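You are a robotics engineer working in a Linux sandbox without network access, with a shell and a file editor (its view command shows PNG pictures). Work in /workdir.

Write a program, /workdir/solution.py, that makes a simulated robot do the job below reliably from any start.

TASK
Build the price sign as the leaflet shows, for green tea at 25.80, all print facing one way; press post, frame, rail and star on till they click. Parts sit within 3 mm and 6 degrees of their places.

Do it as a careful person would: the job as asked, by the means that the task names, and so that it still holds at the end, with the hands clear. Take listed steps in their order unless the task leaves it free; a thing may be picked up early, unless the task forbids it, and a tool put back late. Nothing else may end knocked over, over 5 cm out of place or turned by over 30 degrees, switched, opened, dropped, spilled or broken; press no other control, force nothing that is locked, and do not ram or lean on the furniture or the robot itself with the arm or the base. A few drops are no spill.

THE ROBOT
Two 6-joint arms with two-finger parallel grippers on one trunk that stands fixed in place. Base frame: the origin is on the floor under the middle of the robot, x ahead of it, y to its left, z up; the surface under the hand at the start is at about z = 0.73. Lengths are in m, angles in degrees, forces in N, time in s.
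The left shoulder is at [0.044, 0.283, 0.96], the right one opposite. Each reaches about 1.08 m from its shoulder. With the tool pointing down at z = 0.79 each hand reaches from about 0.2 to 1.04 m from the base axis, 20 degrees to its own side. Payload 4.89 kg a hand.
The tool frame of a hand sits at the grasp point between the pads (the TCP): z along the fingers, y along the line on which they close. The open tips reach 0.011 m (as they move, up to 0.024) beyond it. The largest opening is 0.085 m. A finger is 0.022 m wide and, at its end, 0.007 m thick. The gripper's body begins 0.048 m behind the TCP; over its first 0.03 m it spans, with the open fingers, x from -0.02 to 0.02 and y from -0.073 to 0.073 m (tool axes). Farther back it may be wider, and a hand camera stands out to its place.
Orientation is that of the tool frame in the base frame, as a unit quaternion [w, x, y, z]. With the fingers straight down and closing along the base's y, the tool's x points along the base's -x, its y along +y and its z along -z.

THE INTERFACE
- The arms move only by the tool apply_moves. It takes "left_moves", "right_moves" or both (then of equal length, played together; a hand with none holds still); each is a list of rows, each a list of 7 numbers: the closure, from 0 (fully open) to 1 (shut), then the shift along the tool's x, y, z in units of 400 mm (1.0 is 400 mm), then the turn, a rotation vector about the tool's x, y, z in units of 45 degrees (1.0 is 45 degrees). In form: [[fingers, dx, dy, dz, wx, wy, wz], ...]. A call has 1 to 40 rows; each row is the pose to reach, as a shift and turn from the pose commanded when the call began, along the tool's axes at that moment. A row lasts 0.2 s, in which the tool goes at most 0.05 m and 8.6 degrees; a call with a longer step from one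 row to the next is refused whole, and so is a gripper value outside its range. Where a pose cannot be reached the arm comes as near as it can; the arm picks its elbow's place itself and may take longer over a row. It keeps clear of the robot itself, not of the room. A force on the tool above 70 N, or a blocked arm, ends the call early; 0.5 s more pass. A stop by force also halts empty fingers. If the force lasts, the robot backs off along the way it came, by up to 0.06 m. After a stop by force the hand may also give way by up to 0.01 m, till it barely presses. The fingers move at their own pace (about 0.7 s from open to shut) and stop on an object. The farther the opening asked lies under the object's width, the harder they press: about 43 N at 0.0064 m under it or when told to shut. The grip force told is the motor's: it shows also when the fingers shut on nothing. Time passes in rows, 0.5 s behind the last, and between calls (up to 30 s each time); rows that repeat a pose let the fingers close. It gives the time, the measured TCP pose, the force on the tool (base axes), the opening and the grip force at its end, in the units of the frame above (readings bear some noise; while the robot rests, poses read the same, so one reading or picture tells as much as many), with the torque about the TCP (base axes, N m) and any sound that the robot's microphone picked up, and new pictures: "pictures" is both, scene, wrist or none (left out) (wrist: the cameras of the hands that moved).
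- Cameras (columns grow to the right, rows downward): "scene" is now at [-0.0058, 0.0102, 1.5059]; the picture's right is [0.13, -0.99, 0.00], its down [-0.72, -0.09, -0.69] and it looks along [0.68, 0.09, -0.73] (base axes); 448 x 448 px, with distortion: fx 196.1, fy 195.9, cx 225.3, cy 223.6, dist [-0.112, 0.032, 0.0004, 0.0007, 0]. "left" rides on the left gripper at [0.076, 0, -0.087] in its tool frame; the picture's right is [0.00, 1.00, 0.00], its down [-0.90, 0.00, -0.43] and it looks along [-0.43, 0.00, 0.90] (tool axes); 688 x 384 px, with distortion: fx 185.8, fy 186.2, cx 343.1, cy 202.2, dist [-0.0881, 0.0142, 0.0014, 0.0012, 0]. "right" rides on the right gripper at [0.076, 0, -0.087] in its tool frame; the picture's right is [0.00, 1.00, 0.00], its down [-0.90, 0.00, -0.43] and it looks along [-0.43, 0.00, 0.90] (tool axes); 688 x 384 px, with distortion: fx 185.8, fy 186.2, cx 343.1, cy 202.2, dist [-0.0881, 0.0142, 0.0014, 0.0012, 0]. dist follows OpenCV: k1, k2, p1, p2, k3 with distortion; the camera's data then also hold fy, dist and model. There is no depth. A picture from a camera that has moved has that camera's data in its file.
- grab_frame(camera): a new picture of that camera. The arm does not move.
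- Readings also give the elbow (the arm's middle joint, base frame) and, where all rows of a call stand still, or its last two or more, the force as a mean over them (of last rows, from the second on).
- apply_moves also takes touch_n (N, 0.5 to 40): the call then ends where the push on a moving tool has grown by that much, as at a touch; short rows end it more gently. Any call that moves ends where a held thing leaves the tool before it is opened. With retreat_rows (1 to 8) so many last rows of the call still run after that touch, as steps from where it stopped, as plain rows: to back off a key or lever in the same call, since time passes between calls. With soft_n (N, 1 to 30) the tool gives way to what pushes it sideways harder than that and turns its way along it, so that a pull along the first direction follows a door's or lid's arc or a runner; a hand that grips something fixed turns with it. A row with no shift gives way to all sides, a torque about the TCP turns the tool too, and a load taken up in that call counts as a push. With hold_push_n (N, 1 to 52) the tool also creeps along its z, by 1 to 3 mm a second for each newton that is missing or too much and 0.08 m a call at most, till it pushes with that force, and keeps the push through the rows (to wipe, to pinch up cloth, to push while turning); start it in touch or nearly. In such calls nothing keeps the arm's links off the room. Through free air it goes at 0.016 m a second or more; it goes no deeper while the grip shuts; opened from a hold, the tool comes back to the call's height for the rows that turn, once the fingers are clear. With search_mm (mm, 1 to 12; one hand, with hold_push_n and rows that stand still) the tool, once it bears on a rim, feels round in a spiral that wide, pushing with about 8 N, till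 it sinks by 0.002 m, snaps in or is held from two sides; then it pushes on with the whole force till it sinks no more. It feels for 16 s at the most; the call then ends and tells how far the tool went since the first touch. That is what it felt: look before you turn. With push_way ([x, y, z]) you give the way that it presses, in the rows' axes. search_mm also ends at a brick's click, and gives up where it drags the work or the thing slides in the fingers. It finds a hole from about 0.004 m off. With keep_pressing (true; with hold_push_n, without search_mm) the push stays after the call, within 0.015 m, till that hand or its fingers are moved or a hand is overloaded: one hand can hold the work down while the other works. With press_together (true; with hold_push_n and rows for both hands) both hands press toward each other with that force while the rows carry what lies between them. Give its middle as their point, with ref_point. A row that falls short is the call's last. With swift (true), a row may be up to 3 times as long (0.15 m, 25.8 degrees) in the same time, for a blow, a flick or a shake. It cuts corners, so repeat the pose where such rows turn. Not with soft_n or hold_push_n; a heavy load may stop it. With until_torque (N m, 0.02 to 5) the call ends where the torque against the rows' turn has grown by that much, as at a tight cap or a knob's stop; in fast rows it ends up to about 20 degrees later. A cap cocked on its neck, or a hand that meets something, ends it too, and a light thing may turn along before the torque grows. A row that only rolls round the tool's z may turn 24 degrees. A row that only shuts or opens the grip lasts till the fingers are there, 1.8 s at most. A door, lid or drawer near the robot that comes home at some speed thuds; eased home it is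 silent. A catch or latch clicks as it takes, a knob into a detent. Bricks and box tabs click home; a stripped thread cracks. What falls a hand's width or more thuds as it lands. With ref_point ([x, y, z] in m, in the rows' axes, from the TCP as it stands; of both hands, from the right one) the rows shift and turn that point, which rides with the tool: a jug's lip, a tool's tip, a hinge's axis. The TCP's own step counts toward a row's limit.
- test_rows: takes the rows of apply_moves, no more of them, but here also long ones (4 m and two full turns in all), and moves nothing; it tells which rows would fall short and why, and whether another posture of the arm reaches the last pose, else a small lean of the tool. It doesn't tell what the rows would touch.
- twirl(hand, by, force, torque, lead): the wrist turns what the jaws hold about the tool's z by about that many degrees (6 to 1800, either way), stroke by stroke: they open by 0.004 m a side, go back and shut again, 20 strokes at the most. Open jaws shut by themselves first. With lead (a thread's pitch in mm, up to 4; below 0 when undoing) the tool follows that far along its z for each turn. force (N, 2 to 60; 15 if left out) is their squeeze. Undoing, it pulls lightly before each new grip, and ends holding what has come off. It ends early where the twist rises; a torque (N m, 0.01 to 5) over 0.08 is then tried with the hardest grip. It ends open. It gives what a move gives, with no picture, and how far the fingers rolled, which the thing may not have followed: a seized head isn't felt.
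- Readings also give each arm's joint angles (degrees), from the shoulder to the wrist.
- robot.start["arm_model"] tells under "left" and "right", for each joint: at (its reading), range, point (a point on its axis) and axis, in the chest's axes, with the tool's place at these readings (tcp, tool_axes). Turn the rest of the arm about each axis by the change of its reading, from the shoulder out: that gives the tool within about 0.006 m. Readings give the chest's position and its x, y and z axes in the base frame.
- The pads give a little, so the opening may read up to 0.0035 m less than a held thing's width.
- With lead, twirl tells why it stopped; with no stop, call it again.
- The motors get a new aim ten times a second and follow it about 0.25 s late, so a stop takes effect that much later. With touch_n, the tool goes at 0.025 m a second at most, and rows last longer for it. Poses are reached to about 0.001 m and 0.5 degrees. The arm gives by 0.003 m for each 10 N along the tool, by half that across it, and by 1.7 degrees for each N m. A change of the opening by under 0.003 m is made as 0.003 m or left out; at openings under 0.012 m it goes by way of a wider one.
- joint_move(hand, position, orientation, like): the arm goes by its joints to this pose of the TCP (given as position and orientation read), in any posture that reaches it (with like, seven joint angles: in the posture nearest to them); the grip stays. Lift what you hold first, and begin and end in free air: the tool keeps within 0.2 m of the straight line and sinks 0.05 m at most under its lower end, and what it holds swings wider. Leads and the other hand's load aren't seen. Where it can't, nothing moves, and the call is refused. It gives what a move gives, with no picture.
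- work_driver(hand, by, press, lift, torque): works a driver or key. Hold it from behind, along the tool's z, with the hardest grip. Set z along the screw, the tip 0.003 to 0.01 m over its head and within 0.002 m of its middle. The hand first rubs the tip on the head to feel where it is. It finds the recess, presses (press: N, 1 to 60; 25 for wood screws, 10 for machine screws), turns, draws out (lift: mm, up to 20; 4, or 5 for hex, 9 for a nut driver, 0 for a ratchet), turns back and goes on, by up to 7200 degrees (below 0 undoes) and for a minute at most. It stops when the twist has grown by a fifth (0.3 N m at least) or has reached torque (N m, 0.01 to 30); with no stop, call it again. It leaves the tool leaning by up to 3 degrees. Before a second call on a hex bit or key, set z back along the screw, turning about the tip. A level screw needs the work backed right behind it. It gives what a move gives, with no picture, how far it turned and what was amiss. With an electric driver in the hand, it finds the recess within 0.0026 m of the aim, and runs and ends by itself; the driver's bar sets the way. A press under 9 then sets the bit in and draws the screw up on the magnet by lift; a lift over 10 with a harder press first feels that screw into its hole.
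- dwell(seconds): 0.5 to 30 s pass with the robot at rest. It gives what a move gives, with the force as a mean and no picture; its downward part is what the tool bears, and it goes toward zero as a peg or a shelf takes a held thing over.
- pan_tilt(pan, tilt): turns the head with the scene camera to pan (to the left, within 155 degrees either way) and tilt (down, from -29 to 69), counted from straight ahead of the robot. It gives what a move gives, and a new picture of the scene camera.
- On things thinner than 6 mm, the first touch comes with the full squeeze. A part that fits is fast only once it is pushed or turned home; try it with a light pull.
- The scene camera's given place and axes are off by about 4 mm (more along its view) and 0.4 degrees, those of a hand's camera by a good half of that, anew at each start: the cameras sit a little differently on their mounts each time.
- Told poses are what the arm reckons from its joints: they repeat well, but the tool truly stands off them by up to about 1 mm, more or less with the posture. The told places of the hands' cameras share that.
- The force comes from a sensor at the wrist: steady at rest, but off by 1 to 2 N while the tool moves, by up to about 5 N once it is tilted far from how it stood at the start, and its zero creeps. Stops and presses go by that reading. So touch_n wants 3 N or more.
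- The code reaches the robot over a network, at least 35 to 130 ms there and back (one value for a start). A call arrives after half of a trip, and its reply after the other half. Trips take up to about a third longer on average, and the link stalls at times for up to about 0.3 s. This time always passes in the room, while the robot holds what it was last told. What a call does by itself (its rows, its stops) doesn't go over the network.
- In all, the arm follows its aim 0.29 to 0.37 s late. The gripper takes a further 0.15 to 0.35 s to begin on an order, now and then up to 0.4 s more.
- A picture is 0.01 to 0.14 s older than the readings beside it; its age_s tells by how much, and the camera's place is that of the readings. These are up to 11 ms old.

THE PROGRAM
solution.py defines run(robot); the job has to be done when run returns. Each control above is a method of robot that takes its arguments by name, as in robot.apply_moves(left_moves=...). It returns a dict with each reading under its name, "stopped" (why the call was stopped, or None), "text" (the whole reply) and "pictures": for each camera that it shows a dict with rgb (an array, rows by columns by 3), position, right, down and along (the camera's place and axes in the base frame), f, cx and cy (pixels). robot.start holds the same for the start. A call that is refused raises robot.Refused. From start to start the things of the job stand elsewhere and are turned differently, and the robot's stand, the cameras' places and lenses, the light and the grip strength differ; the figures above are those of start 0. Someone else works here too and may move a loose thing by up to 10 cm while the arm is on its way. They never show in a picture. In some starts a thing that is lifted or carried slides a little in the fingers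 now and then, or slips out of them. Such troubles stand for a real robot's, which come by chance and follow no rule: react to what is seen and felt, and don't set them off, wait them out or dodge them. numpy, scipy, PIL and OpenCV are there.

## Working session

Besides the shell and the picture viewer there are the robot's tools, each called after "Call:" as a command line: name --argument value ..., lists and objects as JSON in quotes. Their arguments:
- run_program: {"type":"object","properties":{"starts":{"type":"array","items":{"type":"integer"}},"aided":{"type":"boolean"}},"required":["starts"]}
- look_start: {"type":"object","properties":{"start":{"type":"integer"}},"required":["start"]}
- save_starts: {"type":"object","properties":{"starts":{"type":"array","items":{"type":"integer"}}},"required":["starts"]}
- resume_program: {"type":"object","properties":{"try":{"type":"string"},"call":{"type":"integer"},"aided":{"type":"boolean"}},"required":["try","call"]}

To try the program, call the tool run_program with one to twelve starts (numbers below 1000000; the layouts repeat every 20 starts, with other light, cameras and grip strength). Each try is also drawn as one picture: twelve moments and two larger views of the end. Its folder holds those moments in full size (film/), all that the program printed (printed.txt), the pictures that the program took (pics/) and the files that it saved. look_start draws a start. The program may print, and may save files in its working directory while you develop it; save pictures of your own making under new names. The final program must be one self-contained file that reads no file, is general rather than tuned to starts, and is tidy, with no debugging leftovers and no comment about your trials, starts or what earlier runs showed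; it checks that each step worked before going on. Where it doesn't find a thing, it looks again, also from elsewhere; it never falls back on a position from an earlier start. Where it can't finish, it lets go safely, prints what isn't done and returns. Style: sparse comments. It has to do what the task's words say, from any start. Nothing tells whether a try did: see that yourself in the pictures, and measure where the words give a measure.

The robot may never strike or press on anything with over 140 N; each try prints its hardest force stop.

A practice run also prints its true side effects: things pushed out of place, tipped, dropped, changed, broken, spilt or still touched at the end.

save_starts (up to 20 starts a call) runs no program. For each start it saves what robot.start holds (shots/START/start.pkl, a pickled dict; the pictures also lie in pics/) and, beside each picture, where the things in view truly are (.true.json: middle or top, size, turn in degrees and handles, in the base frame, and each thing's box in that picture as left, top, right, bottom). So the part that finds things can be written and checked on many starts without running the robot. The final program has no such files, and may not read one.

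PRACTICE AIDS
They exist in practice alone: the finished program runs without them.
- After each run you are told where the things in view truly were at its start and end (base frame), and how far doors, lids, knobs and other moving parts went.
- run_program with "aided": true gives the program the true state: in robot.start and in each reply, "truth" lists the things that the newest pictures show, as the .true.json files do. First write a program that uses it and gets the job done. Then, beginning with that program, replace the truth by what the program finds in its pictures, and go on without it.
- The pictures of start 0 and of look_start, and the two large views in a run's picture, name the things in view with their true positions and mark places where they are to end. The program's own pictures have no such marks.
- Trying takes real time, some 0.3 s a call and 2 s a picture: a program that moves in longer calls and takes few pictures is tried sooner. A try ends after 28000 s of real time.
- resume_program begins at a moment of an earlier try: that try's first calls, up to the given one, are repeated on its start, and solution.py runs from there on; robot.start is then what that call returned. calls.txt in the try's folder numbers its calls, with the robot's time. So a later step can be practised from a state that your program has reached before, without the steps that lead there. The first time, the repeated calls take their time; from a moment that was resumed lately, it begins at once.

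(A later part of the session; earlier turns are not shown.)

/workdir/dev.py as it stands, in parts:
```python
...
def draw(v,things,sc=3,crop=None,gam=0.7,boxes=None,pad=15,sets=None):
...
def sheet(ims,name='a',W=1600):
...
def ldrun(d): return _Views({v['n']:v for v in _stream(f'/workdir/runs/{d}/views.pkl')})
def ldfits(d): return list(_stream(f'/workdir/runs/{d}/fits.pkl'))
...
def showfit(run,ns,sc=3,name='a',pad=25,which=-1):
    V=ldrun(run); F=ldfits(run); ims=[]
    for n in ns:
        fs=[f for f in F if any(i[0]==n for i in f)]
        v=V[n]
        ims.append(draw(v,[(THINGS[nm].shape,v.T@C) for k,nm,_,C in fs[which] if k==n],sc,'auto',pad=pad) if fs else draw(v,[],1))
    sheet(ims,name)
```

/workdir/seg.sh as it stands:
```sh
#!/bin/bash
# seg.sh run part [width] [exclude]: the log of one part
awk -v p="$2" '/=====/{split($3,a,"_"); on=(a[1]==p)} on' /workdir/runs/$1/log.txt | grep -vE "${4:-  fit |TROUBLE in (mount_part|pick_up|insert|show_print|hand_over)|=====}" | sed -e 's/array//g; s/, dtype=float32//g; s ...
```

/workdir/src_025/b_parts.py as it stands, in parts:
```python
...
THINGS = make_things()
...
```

View /workdir/v/a.png

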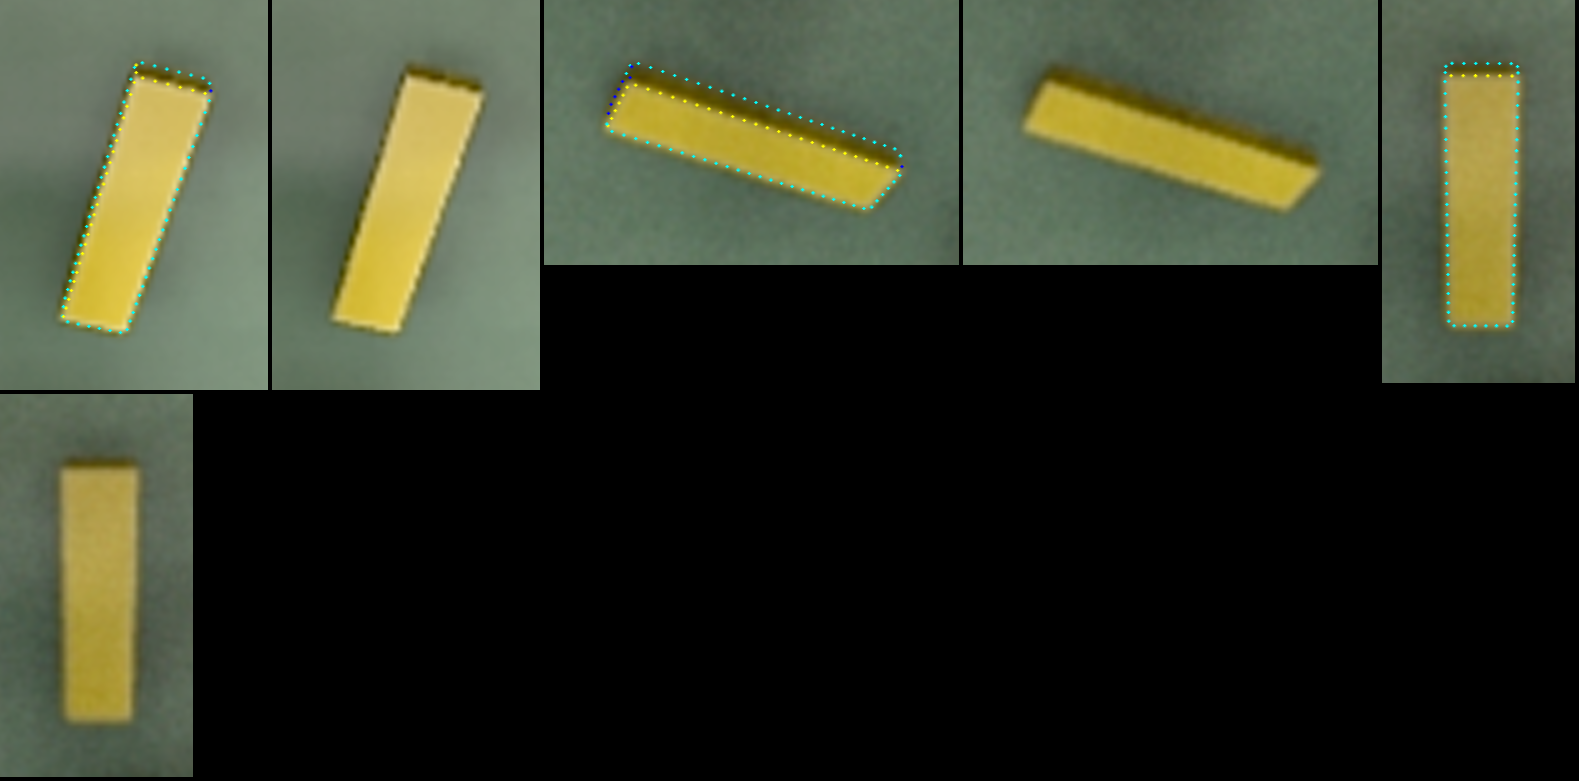

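```bash
cd /workdir && ./seg.sh 025_start61 post 210 "TROUBLE in (mount_part|pick_up|insert|show_print|hand_over)|=====" | head -90
```

```text
[58]   fit post@19:0.63 [ 5.   1.4 -1.5  0.7 -0.3  0.6]
[58]   fit post@19:0.63 [ 0.1  0.6  0.   0.  -0.   0. ]
[58] refit post 0.63 [ 618.4 -254.5  740. ] yaw 62.3 lean 90.0 truth [0.618, -0.255, 0.74] -17.0
[61]   fit post@20:0.56 [-0.   0.2  0.2 -0.5 -1.8 -0.3]
[61]   fit post@19:0.63 post@20:0.55 [ 0.1  0.1 -0.1  0.1 -0.4 -0.3]
[61]   fit post@19:0.63 post@20:0.54 [ 0.  -0.1 -0.   0.  -0.   0.1]
[61] refit post 0.59 [ 618.5 -254.4  740. ] yaw 3.9 lean 90.0 truth [0.618, -0.255, 0.74] -17.0
[64] took post right cost 0.51 open 40 width 20.1 [0.4 0.3 0.6]
[66]    reply {} stopped in row 22 (right hand): the held thing left the tool
[67] TROUBLE in travel the post has left the right hand
[67] TROUBLE in meet the post has left the right hand
[67] TROUBLE in meet the post has left the right hand
[78] search post [0.27 0.36 1.03 1.2  0.84 0.74 0.97 0.87] [592.8  14.7 740.7] yaw -60.2 lean 90.0 truth [0.593, 0.014, 0.74] -151.0
[78] found again post stray [592.8  14.7 740.7] yaw -60.2 lean 90.0 truth [0.593, 0.014, 0.74] -151.0
[84]   fit post@25:0.41 post@26:0.62 [-0.8  0.   0.5  3.2  2.4 -0.6]
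[84]   fit post@25:0.35 post@26:0.54 [0.7 0.  0.2 0.  0.  0.2]
[84] refit post 0.51 [591.9  14.7 741.3] yaw 134.5 lean 90.5 truth [0.593, 0.014, 0.74] -151.0
[87]   fit post@27:0.62 [ 0.8  0.7 -0.3  0.4 -0.8 -0.1]
[87]   fit post@25:0.37 post@26:0.62 post@27:0.58 [ 0.3  0.3 -0.3  0.  -0.1  0.1]
[87]   fit post@25:0.33 post@26:0.56 post@27:0.60 [ 0.4 -0.1  0.2  0.   0.   0.1]
[87] refit post 0.50 [592.6  14.9 740.2] yaw 137.3 lean 90.0 truth [0.593, 0.014, 0.74] -151.0
[90] took post left cost 0.30 open 40 width 20.1 [-0.2 -1.9  0.9]
[95]   fit post@28:0.20 foot@28:0.83 post@29:0.15 foot@29:0.87 [-0.1  0.  -0.7 -0.1 -0.  -0.3] [ 1.6 -0.1 -0.2  0.   2.7 -0. ] [ 0.1 -0.3 -0.9  0.   0.   0. ]
[95]   fit post@28:0.30 foot@28:0.83 post@29:0.18 foot@29:0.87 [-0.1  0.  -0.7 -0.1 -0.  -0.3] [ 0.6  0.2  4.6 -0.1  2.6  0.1] [ 0.2 -0.3 -0.9  0.   0.   0. ]
[95]   fit post@28:0.29 foot@28:0.83 post@29:0.18 foot@29:0.87 [-0.2  0.  -0.6 -0.1 -0.  -0.3] [ 1.  -0.   5.4 -0.   1.1  0. ] [ 0.3 -0.2 -0.9  0.   0.   0. ]
[95]   fit post@28:0.30 foot@28:0.83 post@29:0.22 foot@29:0.87 [-0.1  0.  -0.7 -0.1 -0.  -0.3] [ 1.8 -0.   9.4 -0.  -2.   0. ] [ 0.1 -0.2 -1.   0.   0.   0. ]
[95]   fit post@28:0.36 foot@28:0.83 post@29:0.17 foot@29:0.87 [-0.1  0.  -0.7 -0.1 -0.  -0.3] [-0.1  0.  11.9 -0.1  0.7  0.1] [ 0.2 -0.3 -0.9  0.   0.   0. ]
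[95]   fit post@28:0.17 foot@28:0.83 post@29:0.17 foot@29:0.87 [-0.1  0.  -0.7 -0.  -0.  -0.3] [ 2.5 -0.  -5.7 -0.   3.2  0. ] [ 0.2 -0.4 -0.7  0.   0.   0. ]
[95]   fit post@28:0.23 foot@28:0.83 post@29:0.19 foot@29:0.86 [-0.2  0.  -0.7 -0.1 -0.  -0.3] [ 0.3  0.   2.2 -0.   4.4 -0. ] [ 0.2 -0.4 -0.7  0.   0.   0. ]
[95]   fit post@28:0.28 foot@28:0.83 post@29:0.23 foot@29:0.87 [-0.2  0.1 -0.6 -0.1 -0.  -0.3] [-5.4  0.  -0.2 -0.  -0.1  0. ] [ 0.2 -0.1 -1.1 -0.   0.   0. ]
[99]   fit post@30:0.27 foot@30:0.84 post@31:0.23 foot@31:0.85 [-0.3  0.1 -0.7 -0.1 -0.  -0.3] [-4.  -0.3 -0.8  0.1  1.1 -0.1] [ 0.2 -0.2 -1.1  0.   0.   0. ]
[99]   fit post@30:0.26 foot@30:0.84 post@31:0.17 foot@31:0.86 [-0.2  0.1 -0.8 -0.1 -0.  -0.3] [ 1.3 -0.   4.4 -0.   2.7  0. ] [ 0.2 -0.4 -1.   0.   0.   0. ]
[99]   fit post@30:0.27 foot@30:0.84 post@31:0.16 foot@31:0.85 [-0.2  0.1 -0.8 -0.1 -0.  -0.3] [ 1.3 -0.   4.4 -0.   2.5  0. ] [ 0.2 -0.3 -1.   0.   0.   0. ]
[99]   fit post@30:0.30 foot@30:0.84 post@31:0.16 foot@31:0.86 [-0.1  0.1 -0.8 -0.1 -0.  -0.3] [ 1.4  0.1 10.8 -0.  -0.6  0. ] [ 0.1 -0.3 -0.9  0.  -0.   0. ]
[99]   fit post@30:0.34 foot@30:0.84 post@31:0.15 foot@31:0.86 [-0.2  0.1 -0.8 -0.1 -0.  -0.3] [ 0.7  0.1 11.7 -0.   0.6  0. ] [ 0.1 -0.3 -0.9  0.  -0.   0. ]
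[99]   fit post@30:0.24 foot@30:0.84 post@31:0.20 foot@31:0.85 [-0.2  0.1 -0.7 -0.1 -0.  -0.3] [-0.4 -0.4 -4.4  0.1  0.3 -0.1] [ 0.1 -0.2 -1.1  0.   0.   0. ]
[99]   fit post@30:0.28 foot@30:0.83 post@31:0.21 foot@31:0.85 [-0.2  0.1 -0.7 -0.1 -0.  -0.3] [-3.9 -0.2 -0.9  0.   1.5 -0.1] [ 0.2 -0.2 -1.1  0.   0.   0. ]
[99]   fit post@30:0.30 foot@30:0.84 post@31:0.25 foot@31:0.86 [-0.2  0.1 -0.7 -0.1 -0.  -0.3] [-4.5 -0.1 -0.5  0.  -0.5 -0. ] [ 0.2 -0.2 -1.1  0.   0.   0. ]
[103]   fit post@32:0.04 foot@32:0.83 post@33:0.25 foot@33:0.88 [ 0.2 -0.  -0.1 -0.   0.   0. ] [ 2.6 -0.2 -0.1  0.  -3.  -0.1] [ 0.4 -0.3 -0.4  0.   0.   0. ]
[103]   fit post@32:0.20 foot@32:0.83 post@33:0.21 foot@33:0.88 [ 0.2 -0.1 -0.2 -0.   0.   0. ] [ 3.8 -0.   0.7 -0.1 -2.1  0. ] [ 0.5 -0.4 -0.3  0.   0.   0. ]
[103]   fit post@32:0.28 foot@32:0.83 post@33:0.10 foot@33:0.88 [ 0.2 -0.1 -0.2 -0.   0.   0. ] [ 1.1  0.   4.3 -0.   2.2  0. ] [ 0.5 -0.3 -0.4  0.   0.   0. ]
[103]   fit post@32:0.28 foot@32:0.83 post@33:0.07 foot@33:0.89 [ 0.  -0.  -0.1 -0.   0.   0. ] [ 0.9 -0.   5.6 -0.   1.8  0. ] [ 0.6 -0.2 -0.5 -0.   0.   0. ]
[103]   fit post@32:0.32 foot@32:0.83 post@33:0.09 foot@33:0.89 [ 0.1 -0.  -0.1 -0.   0.   0. ] [ 0.6  0.1 10.9 -0.   0.1  0. ] [ 0.5 -0.3 -0.4  0.   0.   0. ]
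[103]   fit post@32:0.21 foot@32:0.84 post@33:0.15 foot@33:0.87 [ 0.1 -0.  -0.1 -0.   0.   0. ] [-0.4 -0.3 -4.5  0.1  0.1 -0.1] [ 0.5 -0.2 -0.5 -0.   0.   0. ]
[103]   fit post@32:0.19 foot@32:0.83 post@33:0.23 foot@33:0.88 [ 0.1 -0.1 -0.2 -0.   0.   0. ] [ 3.6 -0.1  0.3 -0.  -1.7 -0. ] [ 0.5 -0.4 -0.3  0.   0.   0. ]
[103]   fit post@32:0.29 foot@32:0.84 post@33:0.21 foot@33:0.88 [ 0.1 -0.  -0.1 -0.   0.   0. ] [-0.4 -0.4 -3.3  0.1 -4.9 -0.1] [ 0.4 -0.2 -0.5 -0.   0.   0. ]
[107]   fit post@34:0.14 foot@34:0.86 post@35:0.24 foot@35:0.89 [ 0.2  0.2 -0.5 -0.   0.   0.1] [ 1.3 -0.3 -2.1  0.1 -4.8 -0.1] [ 0.3 -0.4 -0.1  0.   0.   0. ]
[107]   fit post@34:0.20 foot@34:0.86 post@35:0.21 foot@35:0.89 [ 0.1  0.2 -0.5 -0.   0.   0. ] [ 4.5 -0.2  1.  -0.  -1.2 -0. ] [ 0.4 -0.4 -0.1  0.   0.   0. ]
[107]   fit post@34:0.27 foot@34:0.86 post@35:0.12 foot@35:0.89 [ 0.1  0.2 -0.4 -0.   0.   0. ] [ 2.4 -0.1  3.9 -0.   2.  -0. ] [ 0.5 -0.3 -0.2  0.   0.   0. ]
[107]   fit post@34:0.16 foot@34:0.86 post@35:0.11 foot@35:0.89 [ 0.3  0.2 -0.5 -0.   0.   0.1] [-0.5  0.1  6.9 -0.   0.9  0. ] [ 0.3 -0.4 -0.2  0.   0.   0. ]
[107]   fit post@34:0.29 foot@34:0.86 post@35:0.11 foot@35:0.90 [ 0.2  0.2 -0.5 -0.   0.   0. ] [ 1.7 -0.  11.1 -0.   0.5  0. ] [ 0.4 -0.3 -0.2  0.   0.   0. ]
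[107]   fit post@34:0.27 foot@34:0.86 post@35:0.18 foot@35:0.88 [ 0.2  0.3 -0.4 -0.   0.   0.1] [-0.3 -0.3 -3.2  0.1 -4.2 -0.1] [ 0.4 -0.3 -0.3  0.   0.   0. ]
[107]   fit post@34:0.06 foot@34:0.86 post@35:0.25 foot@35:0.89 [ 0.2  0.3 -0.5 -0.   0.   0.1] [ 2.7 -0.3  0.2  0.1 -3.1 -0.1] [ 0.3 -0.3 -0.2  0.   0.   0. ]
[107]   fit post@34:0.28 foot@34:0.86 post@35:0.20 foot@35:0.88 [ 0.1  0.3 -0.4 -0.   0.   0.1] [-0.1 -0.3 -3.   0.1 -5.  -0.1] [ 0.4 -0.2 -0.4  0.   0.   0. ]
[111] touch post off goal [ 0.82 -0.2  15.17] force [ 1.8  0.5 -1.2] width 20.1 True
[116]   fit post@36:0.26 foot@36:0.81 post@37:0.25 foot@37:0.89 [-0.1  0.1 -0.4 -0.   0.   0.1] [ 0.3 -0.4 -3.7  0.1 -4.7 -0.1] [ 0.5 -0.3 -0.4  0.   0.   0. ]
[116]   fit post@36:0.24 foot@36:0.81 post@37:0.15 foot@37:0.89 [-0.   0.1 -0.5 -0.   0.   0.1] [ 3.9 -0.3  1.8  0.  -0.5 -0.1] [ 0.4 -0.5 -0.3  0.   0.   0. ]
[116]   fit post@36:0.30 foot@36:0.81 post@37:0.11 foot@37:0.90 [-0.2  0.1 -0.4 -0.   0.   0.1] [ 1.6 -0.3  5.2  0.1  3.1 -0.1] [ 0.6 -0.3 -0.4  0.   0.   0. ]
[116]   fit post@36:0.27 foot@36:0.81 post@37:0.10 foot@37:0.90 [-0.2  0.1 -0.4 -0.   0.   0.1] [ 2.5 -0.2  6.8  0.1  0.2 -0.1] [ 0.6 -0.4 -0.2  0.   0.   0. ]
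[116]   fit post@36:0.28 foot@36:0.81 post@37:0.11 foot@37:0.91 [-0.2  0.1 -0.5 -0.   0.   0.1] [ 1.8 -0.1  9.9  0.   0.4 -0. ] [ 0.6 -0.4 -0.3  0.   0.   0. ]
[116]   fit post@36:0.30 foot@36:0.81 post@37:0.23 foot@37:0.89 [-0.1  0.1 -0.4 -0.1  0.   0.1] [ 0.1 -0.4 -3.7  0.1 -4.6 -0.1] [ 0.5 -0.3 -0.5  0.   0.   0. ]
[116]   fit post@36:0.22 foot@36:0.81 post@37:0.21 foot@37:0.89 [-0.   0.1 -0.5 -0.   0.   0.1] [ 4.7 -0.2  0.6  0.  -1.6 -0. ] [ 0.4 -0.5 -0.2  0.   0.   0. ]
[116]   fit post@36:0.30 foot@36:0.81 post@37:0.23 foot@37:0.89 [-0.1  0.1 -0.4 -0.1  0.   0.1] [ 0.1 -0.4 -3.6  0.1 -4.7 -0.1] [ 0.5 -0.3 -0.5  0.   0.   0. ]
[120] touch post off goal [ 0.79 -0.34 13.79] force [ 3.8 -0.1 -0.8] width 20.1 True
[121]    reply {'hold_push_n': 10, 'push_way': [0.7137197796098064, 0.0041665708202023675, 0.7004189573971633], 'search_mm': 4} stopped in row 4 (left hand): it sank and bears again, or is held from two sides
[121] search post off goal [ 5.59 -0.44 -6.41] force [1.4 0.9 0.3] width 20.1 True
[123] pushed post off goal [ 4.89 -0.84 -7.71] force [-1.3  2.2 20.6] width 20.1 False
[124] TRUTH moved sign post [0.469, 0.071, 0.777] -180.0 -> [0.473, 0.071, 0.77] -180.0 54
[125] TRUTH moved sign post [0.473, 0.071, 0.77] -180.0 -> [0.477, 0.071, 0.768] -180.0 58
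[126]   fit post@38:0.02 [-0.  -0.  -0.  -0.   0.1 -0. ]
[126] shows post False [451.2  71.9 778.4] yaw -179.9 lean 0.1 truth [0.477, 0.071, 0.768] -180.0
[138] search post [0.27 0.51 0.46 0.78 0.69 0.46 0.44 0.45] None
[149] search post [0.27 0.45 0.73 0.49 0.44 0.48 0.43 0.43] [476.   71.1 771.8] yaw -127.5 lean 86.7 truth [0.477, 0.071, 0.768] -180.0
[149] found again post stray [476.   71.1 771.8] yaw -127.5 lean 86.7 truth [0.477, 0.071, 0.768] -180.0
[154]   fit post@47:0.44 post@48:0.33 [ 2.   0.9  2.2  0.4 -5.7 -1.1]
[154] refit post 0.38 [478.   71.8 774.7] yaw -55.8 lean 92.5 truth [0.477, 0.071, 0.768] -180.0
[157]   fit post@49:0.13 [-1.2 -0.7 -0.9  0.1 -0.6  0.2]
[168] search post [0.73 0.73 0.53 0.39 0.57 0.71 0.45 0.37] None
[179] search post [0.73 0.73 0.38 0.45 0.39 0.35 0.35 0.4 ] [477.   72.  772.6] yaw -156.5 lean 80.7 truth [0.477, 0.071, 0.768] -180.0
[179] found again post stray [477.   72.  772.6] yaw -156.5 lean 80.7 truth [0.477, 0.071, 0.768] -180.0
[184]   fit post@58:0.23 post@59:0.25 [-0.5 -0.9 -3.3 -1.6  4.9 -2.4]
[184] refit post 0.00 [477.   72.  772.6] yaw -156.5 lean 80.7 truth [0.477, 0.071, 0.768] -180.0
[184] TROUBLE in close_up the post is not where it was
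[194] search post [0.7  0.72 0.4  0.4  0.34 0.41 0.64 0.31] None
[203] search post [0.73 0.74 0.44 0.39 0.47 0.75 0.41 0.4 ] [476.3  70.9 770.9] yaw -121.5 lean 85.1 truth [0.477, 0.071, 0.768] -180.0
[203] found again post stray [476.3  70.9 770.9] yaw -121.5 lean 85.1 truth [0.477, 0.071, 0.768] -180.0
[207]   fit post@68:0.26 post@69:0.03 [ 0.1 -2.2 -1.9  0.9 -1.6 -2. ]
[207] refit post 0.00 [476.3  70.9 770.9] yaw -121.5 lean 85.1 truth [0.477, 0.071, 0.768] -180.0
[207] TROUBLE in close_up the post is not where it was
[215] search post [0.8  0.79 0.44 0.89 0.82 0.49 0.48 0.42] [476.   70.3 767.9] yaw -123.7 lean 84.8 truth [0.477, 0.071, 0.768] -180.0
```

```bash
cd /workdir && OMP_NUM_THREADS=1 python3 -c "
from dev import *
showfit('025_start61',[25,26,27,28,29,32,33,36,37],4,pad=30)"
```

```text
(no output)
```

View /workdir/v/a.png

```text
read_image /workdir/v/a.png failed: ret.returncode=1, ret.stderr=b'convert: the picture is 1248x6428 pixels; each side may be at most 4096\n'
```

```bash
cd /workdir && OMP_NUM_THREADS=1 python3 -c "
from dev import *
run='025_start61'
V=ldrun(run); F=ldfits(run); ims=[]
for n in [25,26,27,28,29,32,33,36,37]:
    v=V[n]; fs=[i for f in F for i in f if i[0]==n and i[1]=='post']
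    T=v.T@fs[0][2]
    ims.append(draw(v,[(THINGS['post'].shape,T)],3,'auto',pad=35))
sheet(ims)"
```

```text
(no output)
```

View /workdir/v/a.png

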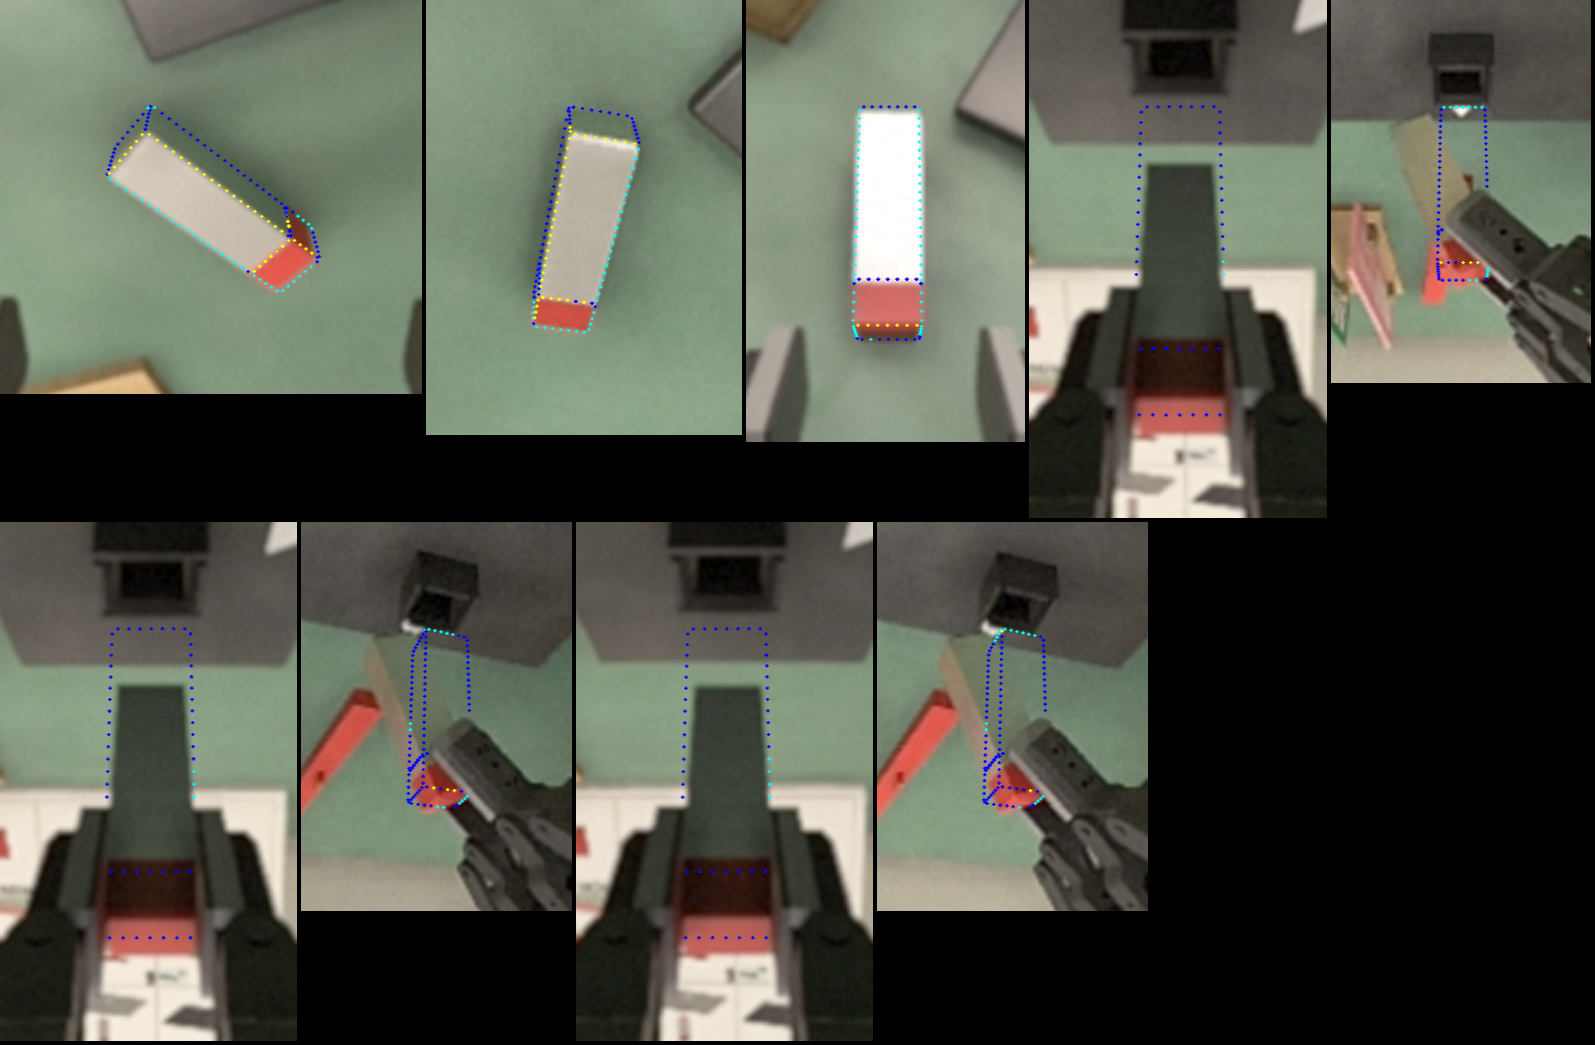

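```bash
cd /workdir && cat src/c_vision.py | sed -n 1,260p
```

```text
# ---------------------------------------------------------------- pictures

ENDLESS = 9.0
AT_EDGES = {"metal": "mirror", "white": "pale", "yellow": "ochre"}


def ramp(x, low, high):
    return np.clip((x - low) / (high - low), 0, 1)


def likeness(rgb, colour):
    """How much each pixel looks like the named colour, from 0 to 1."""
    r, g, b = (rgb[..., k] + 3.0 for k in range(3))
    if colour == "red":
        return ramp(g / r, 0.68, 0.5) * ramp((g - b) / r, 0.22, 0.14)
    if colour == "orange":
        return ramp(g / r - 0.06 * ramp(r, 130, 180), 0.74, 0.64) * ramp((g - b) / r, 0.12, 0.2)
    if colour == "pink":
        return ramp(g / r, 0.48, 0.58) * ramp(g / r, 0.86, 0.78) * ramp((g - b) / r, 0.17, 0.11)
    if colour == "yellow":
        return ramp(g / r, 0.66, 0.76) * ramp(g / r, 1.3, 1.15) * ramp(b / g, 0.66, 0.56)
    if colour == "ochre":
        return np.maximum(likeness(rgb, "yellow"), ramp(g / r, 0.5, 0.58) * ramp(b / g, 0.42, 0.3))
    if colour == "wood":
        return ramp(g / r, 0.68, 0.75) * ramp(g / r, 1.0, 0.93) * ramp(b / g, 0.5, 0.6) * ramp(b / g, 0.88, 0.81)
    if colour == "green":
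        return ramp(g / r, 1.36, 1.55)
    if colour == "table":
        return ramp(g / r, 1.06, 1.13) * ramp(g / r, 1.65, 1.5) * ramp(g / b, 1.05, 1.13)
    if colour == "metal":
        return ramp(g / r, 0.84, 0.91) * ramp(g / r, 1.22, 1.11) * ramp(b / g, 0.62, 0.72)
    if colour == "mirror":
        return ramp(g / r, 0.8, 0.9)
    if colour == "pale":
        return ramp(g / r, 0.72, 0.84) * ramp(g / r, 1.2, 1.1) * ramp(b / g, 0.62, 0.73) * ramp(g, 25, 45)
    if colour == "ivory":
        return likeness(rgb, "pale") * ramp(g, 62, 82) * ramp(b / g - 0.08 * ramp(g, 110, 170), 0.91, 0.88)
    grey = ramp(g / r, 0.8, 0.88) * ramp(g / r, 1.17, 1.09) * ramp(b / g, 0.78, 0.86)
    if colour == "black":
        return np.maximum(grey * ramp(g, 180, 135), ramp(np.maximum(r, g), 45, 32))
    return grey * ramp(g, *{"white": (35, 60), "paper": (70, 120), "bright": (135, 175)}[colour])


def table_tint(rgb):
    """Gains that give the table top its usual colour and brightness, if enough of it shows."""
    small = cv2.resize(rgb.astype(np.float32), None, fx=0.125, fy=0.125, interpolation=cv2.INTER_AREA)
    top = small[likeness(small, "table") > 0.5]
    if len(top) < 0.06 * small[..., 0].size:
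        return None
    return np.array([76.0, 95.0, 75.0]) / np.median(top, axis=0)


class View:
    """A picture with its camera's pose, and the boxes of the hands that hide parts of it."""

    def __init__(self, picture, T, hand=None, tool=None, hidden=None, gains=1.0):
        self.rgb = cv2.GaussianBlur((picture["rgb"] * gains).astype(np.float32), (0, 0), 0.6)
        self.f = np.array([picture["f"], picture["fy"]])
        self.centre = np.array([picture["cx"], picture["cy"]])
        self.dist = np.array(picture["dist"], float)
        self.T, self.hand, self.tool, self.hidden = T, hand, tool, hidden or Boxes()
        self.size = np.array(self.rgb.shape[1::-1])

    def pixels(self, points):
        """Pixels of points given in the camera's frame."""
        z = np.maximum(points[..., 2], 0.005)
        x, y = points[..., 0] / z, points[..., 1] / z
        k1, k2, p1, p2, k3 = self.dist.tolist()
        rr = np.minimum(x * x + y * y, 100)
        d = 1 + rr * (k1 + rr * (k2 + rr * k3))
        return np.stack([x * d + 2 * p1 * x * y + p2 * (rr + 2 * x * x),
                         y * d + p1 * (rr + 2 * y * y) + 2 * p2 * x * y], -1) * self.f + self.centre

    def project(self, points):
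        return self.pixels(apply(inv(self.T), points))

    def within(self, uv, margin=2):
        return np.all((uv > margin) & (uv < self.size - 1 - margin), axis=-1)

    def cover(self, boxes, blind):
        """For each pixel the height of the tallest box that it shows; the hands and the blind boxes count as endless."""
        heights = np.zeros(self.rgb.shape[:2], np.float32)
        blind = Boxes.join([self.hidden, blind])
        tops = np.r_[boxes.c[:, 2] + (np.abs(boxes.R[:, 2]) * boxes.h).sum(1), np.full(len(blind.c), ENDLESS)]
        boxes = Boxes.join([boxes, blind]).at(inv(self.T))
        for k in np.argsort(tops):
            box = boxes.pick([k])
            points = box.skin(max(0.03, box.h.max() / 3))
            points = points[points[:, 2] > 0.3 * np.linalg.norm(points[:, :2], axis=1)]
            if len(points) > 2 and box.distance(np.zeros((1, 3)))[0] > 0.005:
                cv2.fillConvexPoly(heights, cv2.convexHull(self.pixels(points).round().astype(np.int32)), float(tops[k]))
        return heights


def sample(image, uv):
    flat = np.clip(uv.reshape(-1, 2), -10, 5000).astype(np.float32)
    n = len(flat)
    flat = np.concatenate([flat, np.zeros((-n % 256 or 256, 2), np.float32)]).reshape(-1, 256, 2)
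    out = cv2.remap(image, flat, None, cv2.INTER_LINEAR, borderMode=cv2.BORDER_REPLICATE)
    return out.reshape(-1, *image.shape[2:])[:n].reshape(*uv.shape[:-1], *image.shape[2:])


class Edges:
    """A shape's edge points that one view shows, each with the picture's edges found across it."""

    def __init__(self, view, shape, C, others, reach):
        eye = inv(C)[:3, 3]
        towards = unit(eye - shape.p)
        f1, f2 = (shape.n1 * towards).sum(1), (shape.n2 * towards).sum(1)
        uv = view.pixels(apply(C, shape.p))
        i = np.flatnonzero((np.maximum(f1, f2) > 0.02) & view.within(uv, 4))
        proud = shape.p[i] + 0.0003 * (shape.n1[i] + shape.n2[i])
        blockers = Boxes.join([shape.boxes, Boxes.join([others, view.hidden]).at(inv(C) @ inv(view.T))])
        seen = blockers.hits(eye, proud) > 1
        i, proud = i[seen], proud[seen]
        along = view.pixels(apply(C, shape.p[i] + 0.001 * shape.t[i])) - uv[i]
        scale = np.linalg.norm(along, axis=1)
        along = unit(along)
        n = along[:, ::-1] * [1, -1]
        n *= np.where(((view.pixels(apply(C, proud)) - uv[i]) * n).sum(1) < 0, -1, 1)[:, None]
        self.index, self.p, self.uv, self.n, self.view = i, shape.p[i], uv[i], n, view
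        self.crosswise = np.abs(shape.t[i, np.ptp(shape.p, axis=0).argmax()]) < 0.7
        depth = np.linalg.norm(eye - self.p, axis=1)
        beyond = self.p + unit(np.cross(shape.t[i], towards[i])) * (depth * 2 / view.f[0])[:, None] * np.sign(
            (np.cross(shape.t[i], towards[i]) * (shape.n1[i] + shape.n2[i])).sum(1))[:, None]
        self.outline = (np.minimum(f1, f2)[i] < 0.02) & np.isinf(shape.boxes.hits(eye, beyond))
        self.weight = np.where(self.outline, 1.0, 0.5) * np.clip(scale / 0.35, 0.1, 1)
        self.trust = np.minimum(depth / 0.17, 1) ** 2
        if len(i):
            self._search(shape.tint[i], along, reach)

    def _search(self, tint, along, reach):
        steps = np.arange(-reach - 2.5, reach + 2.6, 0.5)
        line = self.uv[:, None] + steps[None, :, None] * self.n[:, None]
        rgb = sum(sample(self.view.rgb, line + k * along[:, None]) for k in (-1, 0, 1)) / 3
        like = np.zeros(line.shape[:2])
        for colour in set(tint):
            like[tint == colour] = likeness(rgb[tint == colour], AT_EDGES.get(colour, colour))
        slope = np.linalg.norm(rgb[:, 5:-3] - rgb[:, 3:-5], axis=2)
        inner, outer = like[:, 1:-9], like[:, 9:-1]
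        a, b, c = slope[:, :-2], slope[:, 1:-1], slope[:, 2:]
        self.offset = steps[5:-5] + 0.25 * np.clip((a - c) / np.minimum(a - 2 * b + c, -1e-6), -1, 1)
        unlike = 1 - np.select([tint == "metal", tint == "white"], [0.15, 0.3], 0.7)[:, None] * outer
        fits = np.where(self.outline[:, None], inner * unlike, 0.5 * (inner + outer))
        self.strength = ((b >= a) & (b > c)) * ramp(b, 3, 16) * fits

    def residuals(self, C):
        return ((self.view.pixels(apply(C, self.p)) - self.uv) * self.n).sum(1)

    def match(self, now, sigma):
        """For each point the likeliest edge's offset and its weight."""
        w = self.strength * np.exp(-0.5 * ((self.offset - now[:, None]) / sigma) ** 2)
        k = w.argmax(1)
        rows = np.arange(len(k))
        return self.offset[rows, k], w[rows, k]

    def quality(self, C, ends):
        """The share of the outline that the picture bears out, if asked with its ends counted apart.
        It is nan if little of the outline shows."""
        base = self.outline * self.weight
        if base.sum() < 4:
            return np.nan
        w = self.match(self.residuals(C), 0.9)[1]
        whole = (base * w).sum() / base.sum()
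        base = base * self.crosswise * ends
        return min(whole, 1.3 * ((base * w).sum() + 2 * whole) / (base.sum() + 2))


def adjust(items, spread, others=None, reach=8.0, start=None, ends=True):
    """Fits parameters with this prior spread. Items: (view, shape, parameters -> shape's pose in the camera).
    Gives the parameters and each item's quality."""
    spread = np.array(spread, float)
    x = np.zeros(len(spread)) if start is None else start
    for sigmas in (np.geomspace(reach / 1.5, 1.5, 6), (1.5, 1.2, 1.0, 0.8, 0.7, 0.7)):
        sets = []
        for view, shape, f in items:
            rest = [s.boxes.at(v.T @ g(x)) for v, s, g in items if v is view and s is not shape]
            sets.append((Edges(view, shape, f(x), Boxes.join(rest + [others or Boxes()]), np.ceil(2 * sigmas[0])), f))
        shown = [(e, f) for e, f in sets if len(e.p)]
        if not shown:
            break
        J = np.concatenate([np.stack([(e.residuals(f(x + d)) - e.residuals(f(x))) / 1e-5
                                      for d in 1e-5 * np.eye(len(x))], 1) for e, f in shown])
        base = np.concatenate([e.trust * e.weight / max(e.weight.sum() / 40, 1) for e, _ in shown])
        for sigma in sigmas:
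            now = [e.residuals(f(x)) for e, f in shown]
            goal, w = (np.concatenate(a) for a in zip(*(e.match(r, sigma) for (e, _), r in zip(shown, now))))
            W = base * w / (1.5 * sigma) ** 2
            H = J.T @ (J * W[:, None]) + np.diag(spread ** -2.0)
            x = x + np.linalg.solve(H, J.T @ (W * (goal - np.concatenate(now))) - x / spread ** 2)
    return x, np.array([e.quality(f(x), ends) for e, f in sets])


def leeway(*spread):
    """A spread in mm and degrees as one in m and radians."""
    return np.r_[np.array(spread[:3]) * MM, np.radians(spread[3:])]


def mean(qualities):
    shown = qualities[~np.isnan(qualities)]
    return shown.mean() if len(shown) else 0.0


def better_half(qualities):
    shown = np.sort(qualities[~np.isnan(qualities)])
    return mean(shown[len(shown) // 2:])


def fit(shape, T, views, spread, others=None, reach=8.0, ends=True):
    """Moves a shape from about T to where the views show it. The spread is in base axes."""
    pivot = pose(apply(T, shape.p.mean(0)))
    rest = inv(pivot) @ T
    x, quality = adjust([(v, shape, lambda x, C=inv(v.T) @ pivot: C @ twist(x) @ rest) for v in views],
                        spread, others, reach, ends=ends)
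    return pivot @ twist(x) @ rest, quality


def spaced(points, n):
    """Picks n points that lie far apart."""
    chosen = [int(np.linalg.norm(points - points.mean(0), axis=1).argmin())]
    gap = np.full(len(points), np.inf)
    for _ in range(min(n, len(points)) - 1):
        gap = np.minimum(gap, np.linalg.norm(points - points[chosen[-1]], axis=1))
        chosen.append(int(gap.argmax()))
    return points[chosen]


def probes(thing, stance):
    """Points that have each of a thing's colours, and points round it that have not: (colour, points, weight)."""
    out = []
    solid = thing.solid.at(stance)
    for colour, weight in thing.colours.items():
        own = thing.shape.boxes.pick(thing.shape.colours == colour) if len(thing.colours) > 1 else thing.solid
        own = own.at(stance)
        inside = Boxes(own.c, np.maximum(own.h - 0.004, 1e-4), own.R).skin(0.005)
        rest = thing.shape.boxes.pick(thing.shape.colours != colour).at(stance)
        if len(thing.colours) > 1 and len(rest.c):
            inside = inside[rest.distance(inside + [0, 0, 0.012]) > 0.004]
        around = own.grown(0.014).skin(0.008)
        column = around[:, None] + np.arange(-0.16, 0.16, 0.008)[:, None] * [0, 0, 1]
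        free = (solid if len(thing.colours) == 1 else own).distance(column.reshape(-1, 3))
        around = around[(free.reshape(len(around), -1).min(1) > 0.011) & (around[:, 2] > 0)]
        out += [(colour, spaced(p, 30), w) for p, w in ((inside, weight), (around, -0.7 * weight)) if len(p)]
    return out


class Survey:
    """Colours in the space over a patch of the table, as several views agree on them."""

    STEP = 0.004

    def __init__(self, views, area, table, scenery):
        self.views, self.table, self.scenery = views, table, scenery
        self.x, self.y = (np.arange(a - 0.16, b + 0.16, self.STEP) for a, b in area)
        self.maps, self.levels = {}, {}

    def masks(self, colour):
        """For each view the colour's likeness, and the height under which known things may hide it."""
```

```bash
cd /workdir && cat ed.py t14.py; grep -h -E "\] (touch|search) [^ ]+ off goal" runs/02[0-5]*/log.txt | sed 's/\[/ /g; s/\]/ /g' | awk '{z=$8; if (z<-1.5 || z>3 || $2=="search") print}' | cut -c1-110 | head -40; grep -h -c "does not show" runs/02[0-5]*/log.txt | paste -sd' '; grep -E "TROUBLE in insert" runs/02[0-5]*/log.txt | grep -v "has left" | cut -c1-140
```

```text
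def sub(p,*pairs):
    s=open(p).read()
    for a,b in zip(pairs[::2],pairs[1::2]):
        assert s.count(a)==1,(p,s.count(a),a)
        s=s.replace(a,b)
    open(p,'w').write(s)
def cut(p,a,b,new):
    s=open(p).read(); i=s.index(a); k=s.index(b,i) if b else len(s); open(p,'w').write(s[:i]+new+s[k:])
# t14.py names runs: aligner with the part turned in the pads, for several pitch spreads
import sys
names=sys.argv[1].split(','); runs=sys.argv[2:]; sys.argv=['','none']; exec(open('t13.py').read())
res={}
for run in runs:
    V=ldrun(run)
    for name,ps in pairs(run).items():
        if name not in names: continue
        ns=ps[-1]; PITCH=1.5; ok,ref=trial(V,ns,name,np.eye(4))
        if not ok: continue
        for PITCH in (1.5,3,5):
            for z,a in ((0,0),(0,6),(0,-6),(8,0),(5,4)):
                k,T=trial(V,ns,name,mm(z=z)@turn('y',a))
                e=np.abs(six(inv(ref)@T)[:2]).max() if k else 9
                res.setdefault((name,PITCH),{}).setdefault((z,a),[]).append(e)
for k,r in sorted(res.items()): print(k,' | '.join('%s %.1f/%.1f/%d'%(p,np.median(e),np.max(e),np.sum(np.array(e)>1.5)) for p,e in r.items()))
 103  touch frame off goal   0.1  -0.27  8.11  force   0.1 -0.7 -1.5  width 16.0 True
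 233  touch 2 off goal   0.2  -0.31 -1.68  force  -0.2 -0.7  1.5  width 5.9 True
 283  touch 8 off goal  -0.18  0.09 -1.63  force   0.3 -0.6  1.7  width 5.9 True
 359  touch card off goal   0.    0.14 50.91  force  -2.7 -0.2 -0.3  width 3.9 True
 106  touch frame off goal  -0.27 -0.46  3.31  force  -1.2 -0.3 -1.1  width 16.1 True
 160  touch 2 off goal  0.28 0.18 5.34  force  0.6 0.  1.3  width 5.9 True
 277  touch yuan off goal   0.26  0.29 15.34  force  2.2 0.6 1.1  width 5.9 True
 286  touch yuan off goal   0.21 -0.03 15.17  force  3.3 0.4 1.3  width 5.9 True
 287  search yuan off goal  -1.49  0.67 14.77  force   1.8 -1.4  8.2  width 5.9 False
 300  touch yuan off goal  -0.18  0.15 15.08  force  -0.2  0.   1.7  width 5.9 True
 301  search yuan off goal  -1.98 -2.75 14.28  force  0.2 9.8 7.7  width 5.9 False
 340  touch card off goal  -0.36 -0.16 50.59  force  -2.   1.3  1.6  width 4.0 True
 378  touch rail off goal  -0.02  0.21  3.1   force   0.   1.5 -0.6  width 23.1 True
 417  touch rail off goal   0.17 -1.05  3.43  force   1.  -0.4  0.3  width 23.6 True
 310  touch rail off goal  0.23 0.38 3.51  force  -0.2 -0.2 -0.7  width 23.5 True
 327  touch 8 off goal  -0.03 -0.    4.96  force  0.7 0.7 0.7  width 6.1 True
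 344  touch rail off goal   0.32 -0.43  3.15  force   0.  -0.8 -0.9  width 23.1 True
 730  touch rail off goal  -0.03  0.39  3.01  force  -0.8 -2.2 -1.3  width 23.2 True
 376  touch yuan off goal   0.49 -0.11 -7.28  force  0.2 0.7 0.1  width 6.1 True
 79  touch post off goal  -0.14  0.06 17.39  force  -0.5  2.5 -0.6  width 20.0 True
 96  touch post off goal   0.09  0.09 14.46  force   0.2  2.2 -0.8  width 20.0 True
 97  search post off goal   6.19  1.19 -1.54  force  -8.2  6.8  6.1  width 20.0 False
 350  touch yuan off goal   -0.27   0.07 -10.02  force  -0.8  0.2  0.1  width 6.0 False
 367  touch yuan off goal  -0.77  0.06 -7.72  force  -0.4 -0.1  0.4  width 6.0 True
 505  touch rail off goal  -0.02 -0.51  3.08  force   2.   0.5 -0.2  width 23.2 True
 94  touch post off goal  -0.04  0.19 19.65  force  -0.9 -1.1  1.7  width 19.9 True
 111  touch post off goal  -0.89 -0.02 19.73  force  -0.9 -1.1  0.3  width 19.9 True
 112  search post off goal  -0.79 -3.22 18.93  force  -0.9 -0.9  8.3  width 19.9 False
 132  touch post off goal  -0.63  0.22 18.38  force  -0.5 -1.   1.3  width 19.9 True
 141  touch post off goal   0.03 -0.2  18.56  force  -0.5 -0.3  1.   width 19.9 True
 142  search post off goal   1.13 -3.3  18.46  force  -1.   2.1  6.   width 19.9 False
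 151  touch post off goal  -0.27  0.2  18.29  force  -1.4 -0.4  2.   width 19.9 True
 152  search post off goal   3.63  4.7  18.69  force  -7.  -2.9  8.9  width 19.9 False
 165  touch post off goal  -0.98  0.15 17.62  force  -0.4 -1.1  1.6  width 19.9 True
 174  touch post off goal   0.59  0.43 17.71  force  -1.4 -0.8  1.7  width 19.9 True
 175  search post off goal   1.69 -2.87 17.81  force  -4.6 -1.7 11.   width 19.9 False
 184  touch post off goal  -0.4  -0.08 17.37  force  -0.9 -0.6  0.9  width 19.9 True
 185  search post off goal   3.8  -3.68 17.87  force  0.6 0.2 8.1  width 19.9 False
 778  touch rail off goal   0.18 -0.45  3.28  force   1.4 -1.5  1.9  width 23.2 True
 93  touch post off goal   0.1   0.04 15.32  force   0.5 -1.5  0.4  width 20.1 True
0 0 0 0 0 0 0 0 0 0 0 0 0 2 0 0 0 0 0 0 0 0 0 0 2 0 0 2 0 0 0 0 0
runs/021_start45/log.txt:[302] TROUBLE in insert the yuan does not go in
runs/022_start53/log.txt:[182] TROUBLE in insert the . does not show in the hand
runs/023_start69/log.txt:[121] TROUBLE in insert the post does not show in the hand
runs/023_start69/log.txt:[153] TROUBLE in insert the post does not go in
runs/023_start69/log.txt:[186] TROUBLE in insert the post does not go in
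runs/025_start61/log.txt:[99] TROUBLE in insert the post does not show in the hand
```

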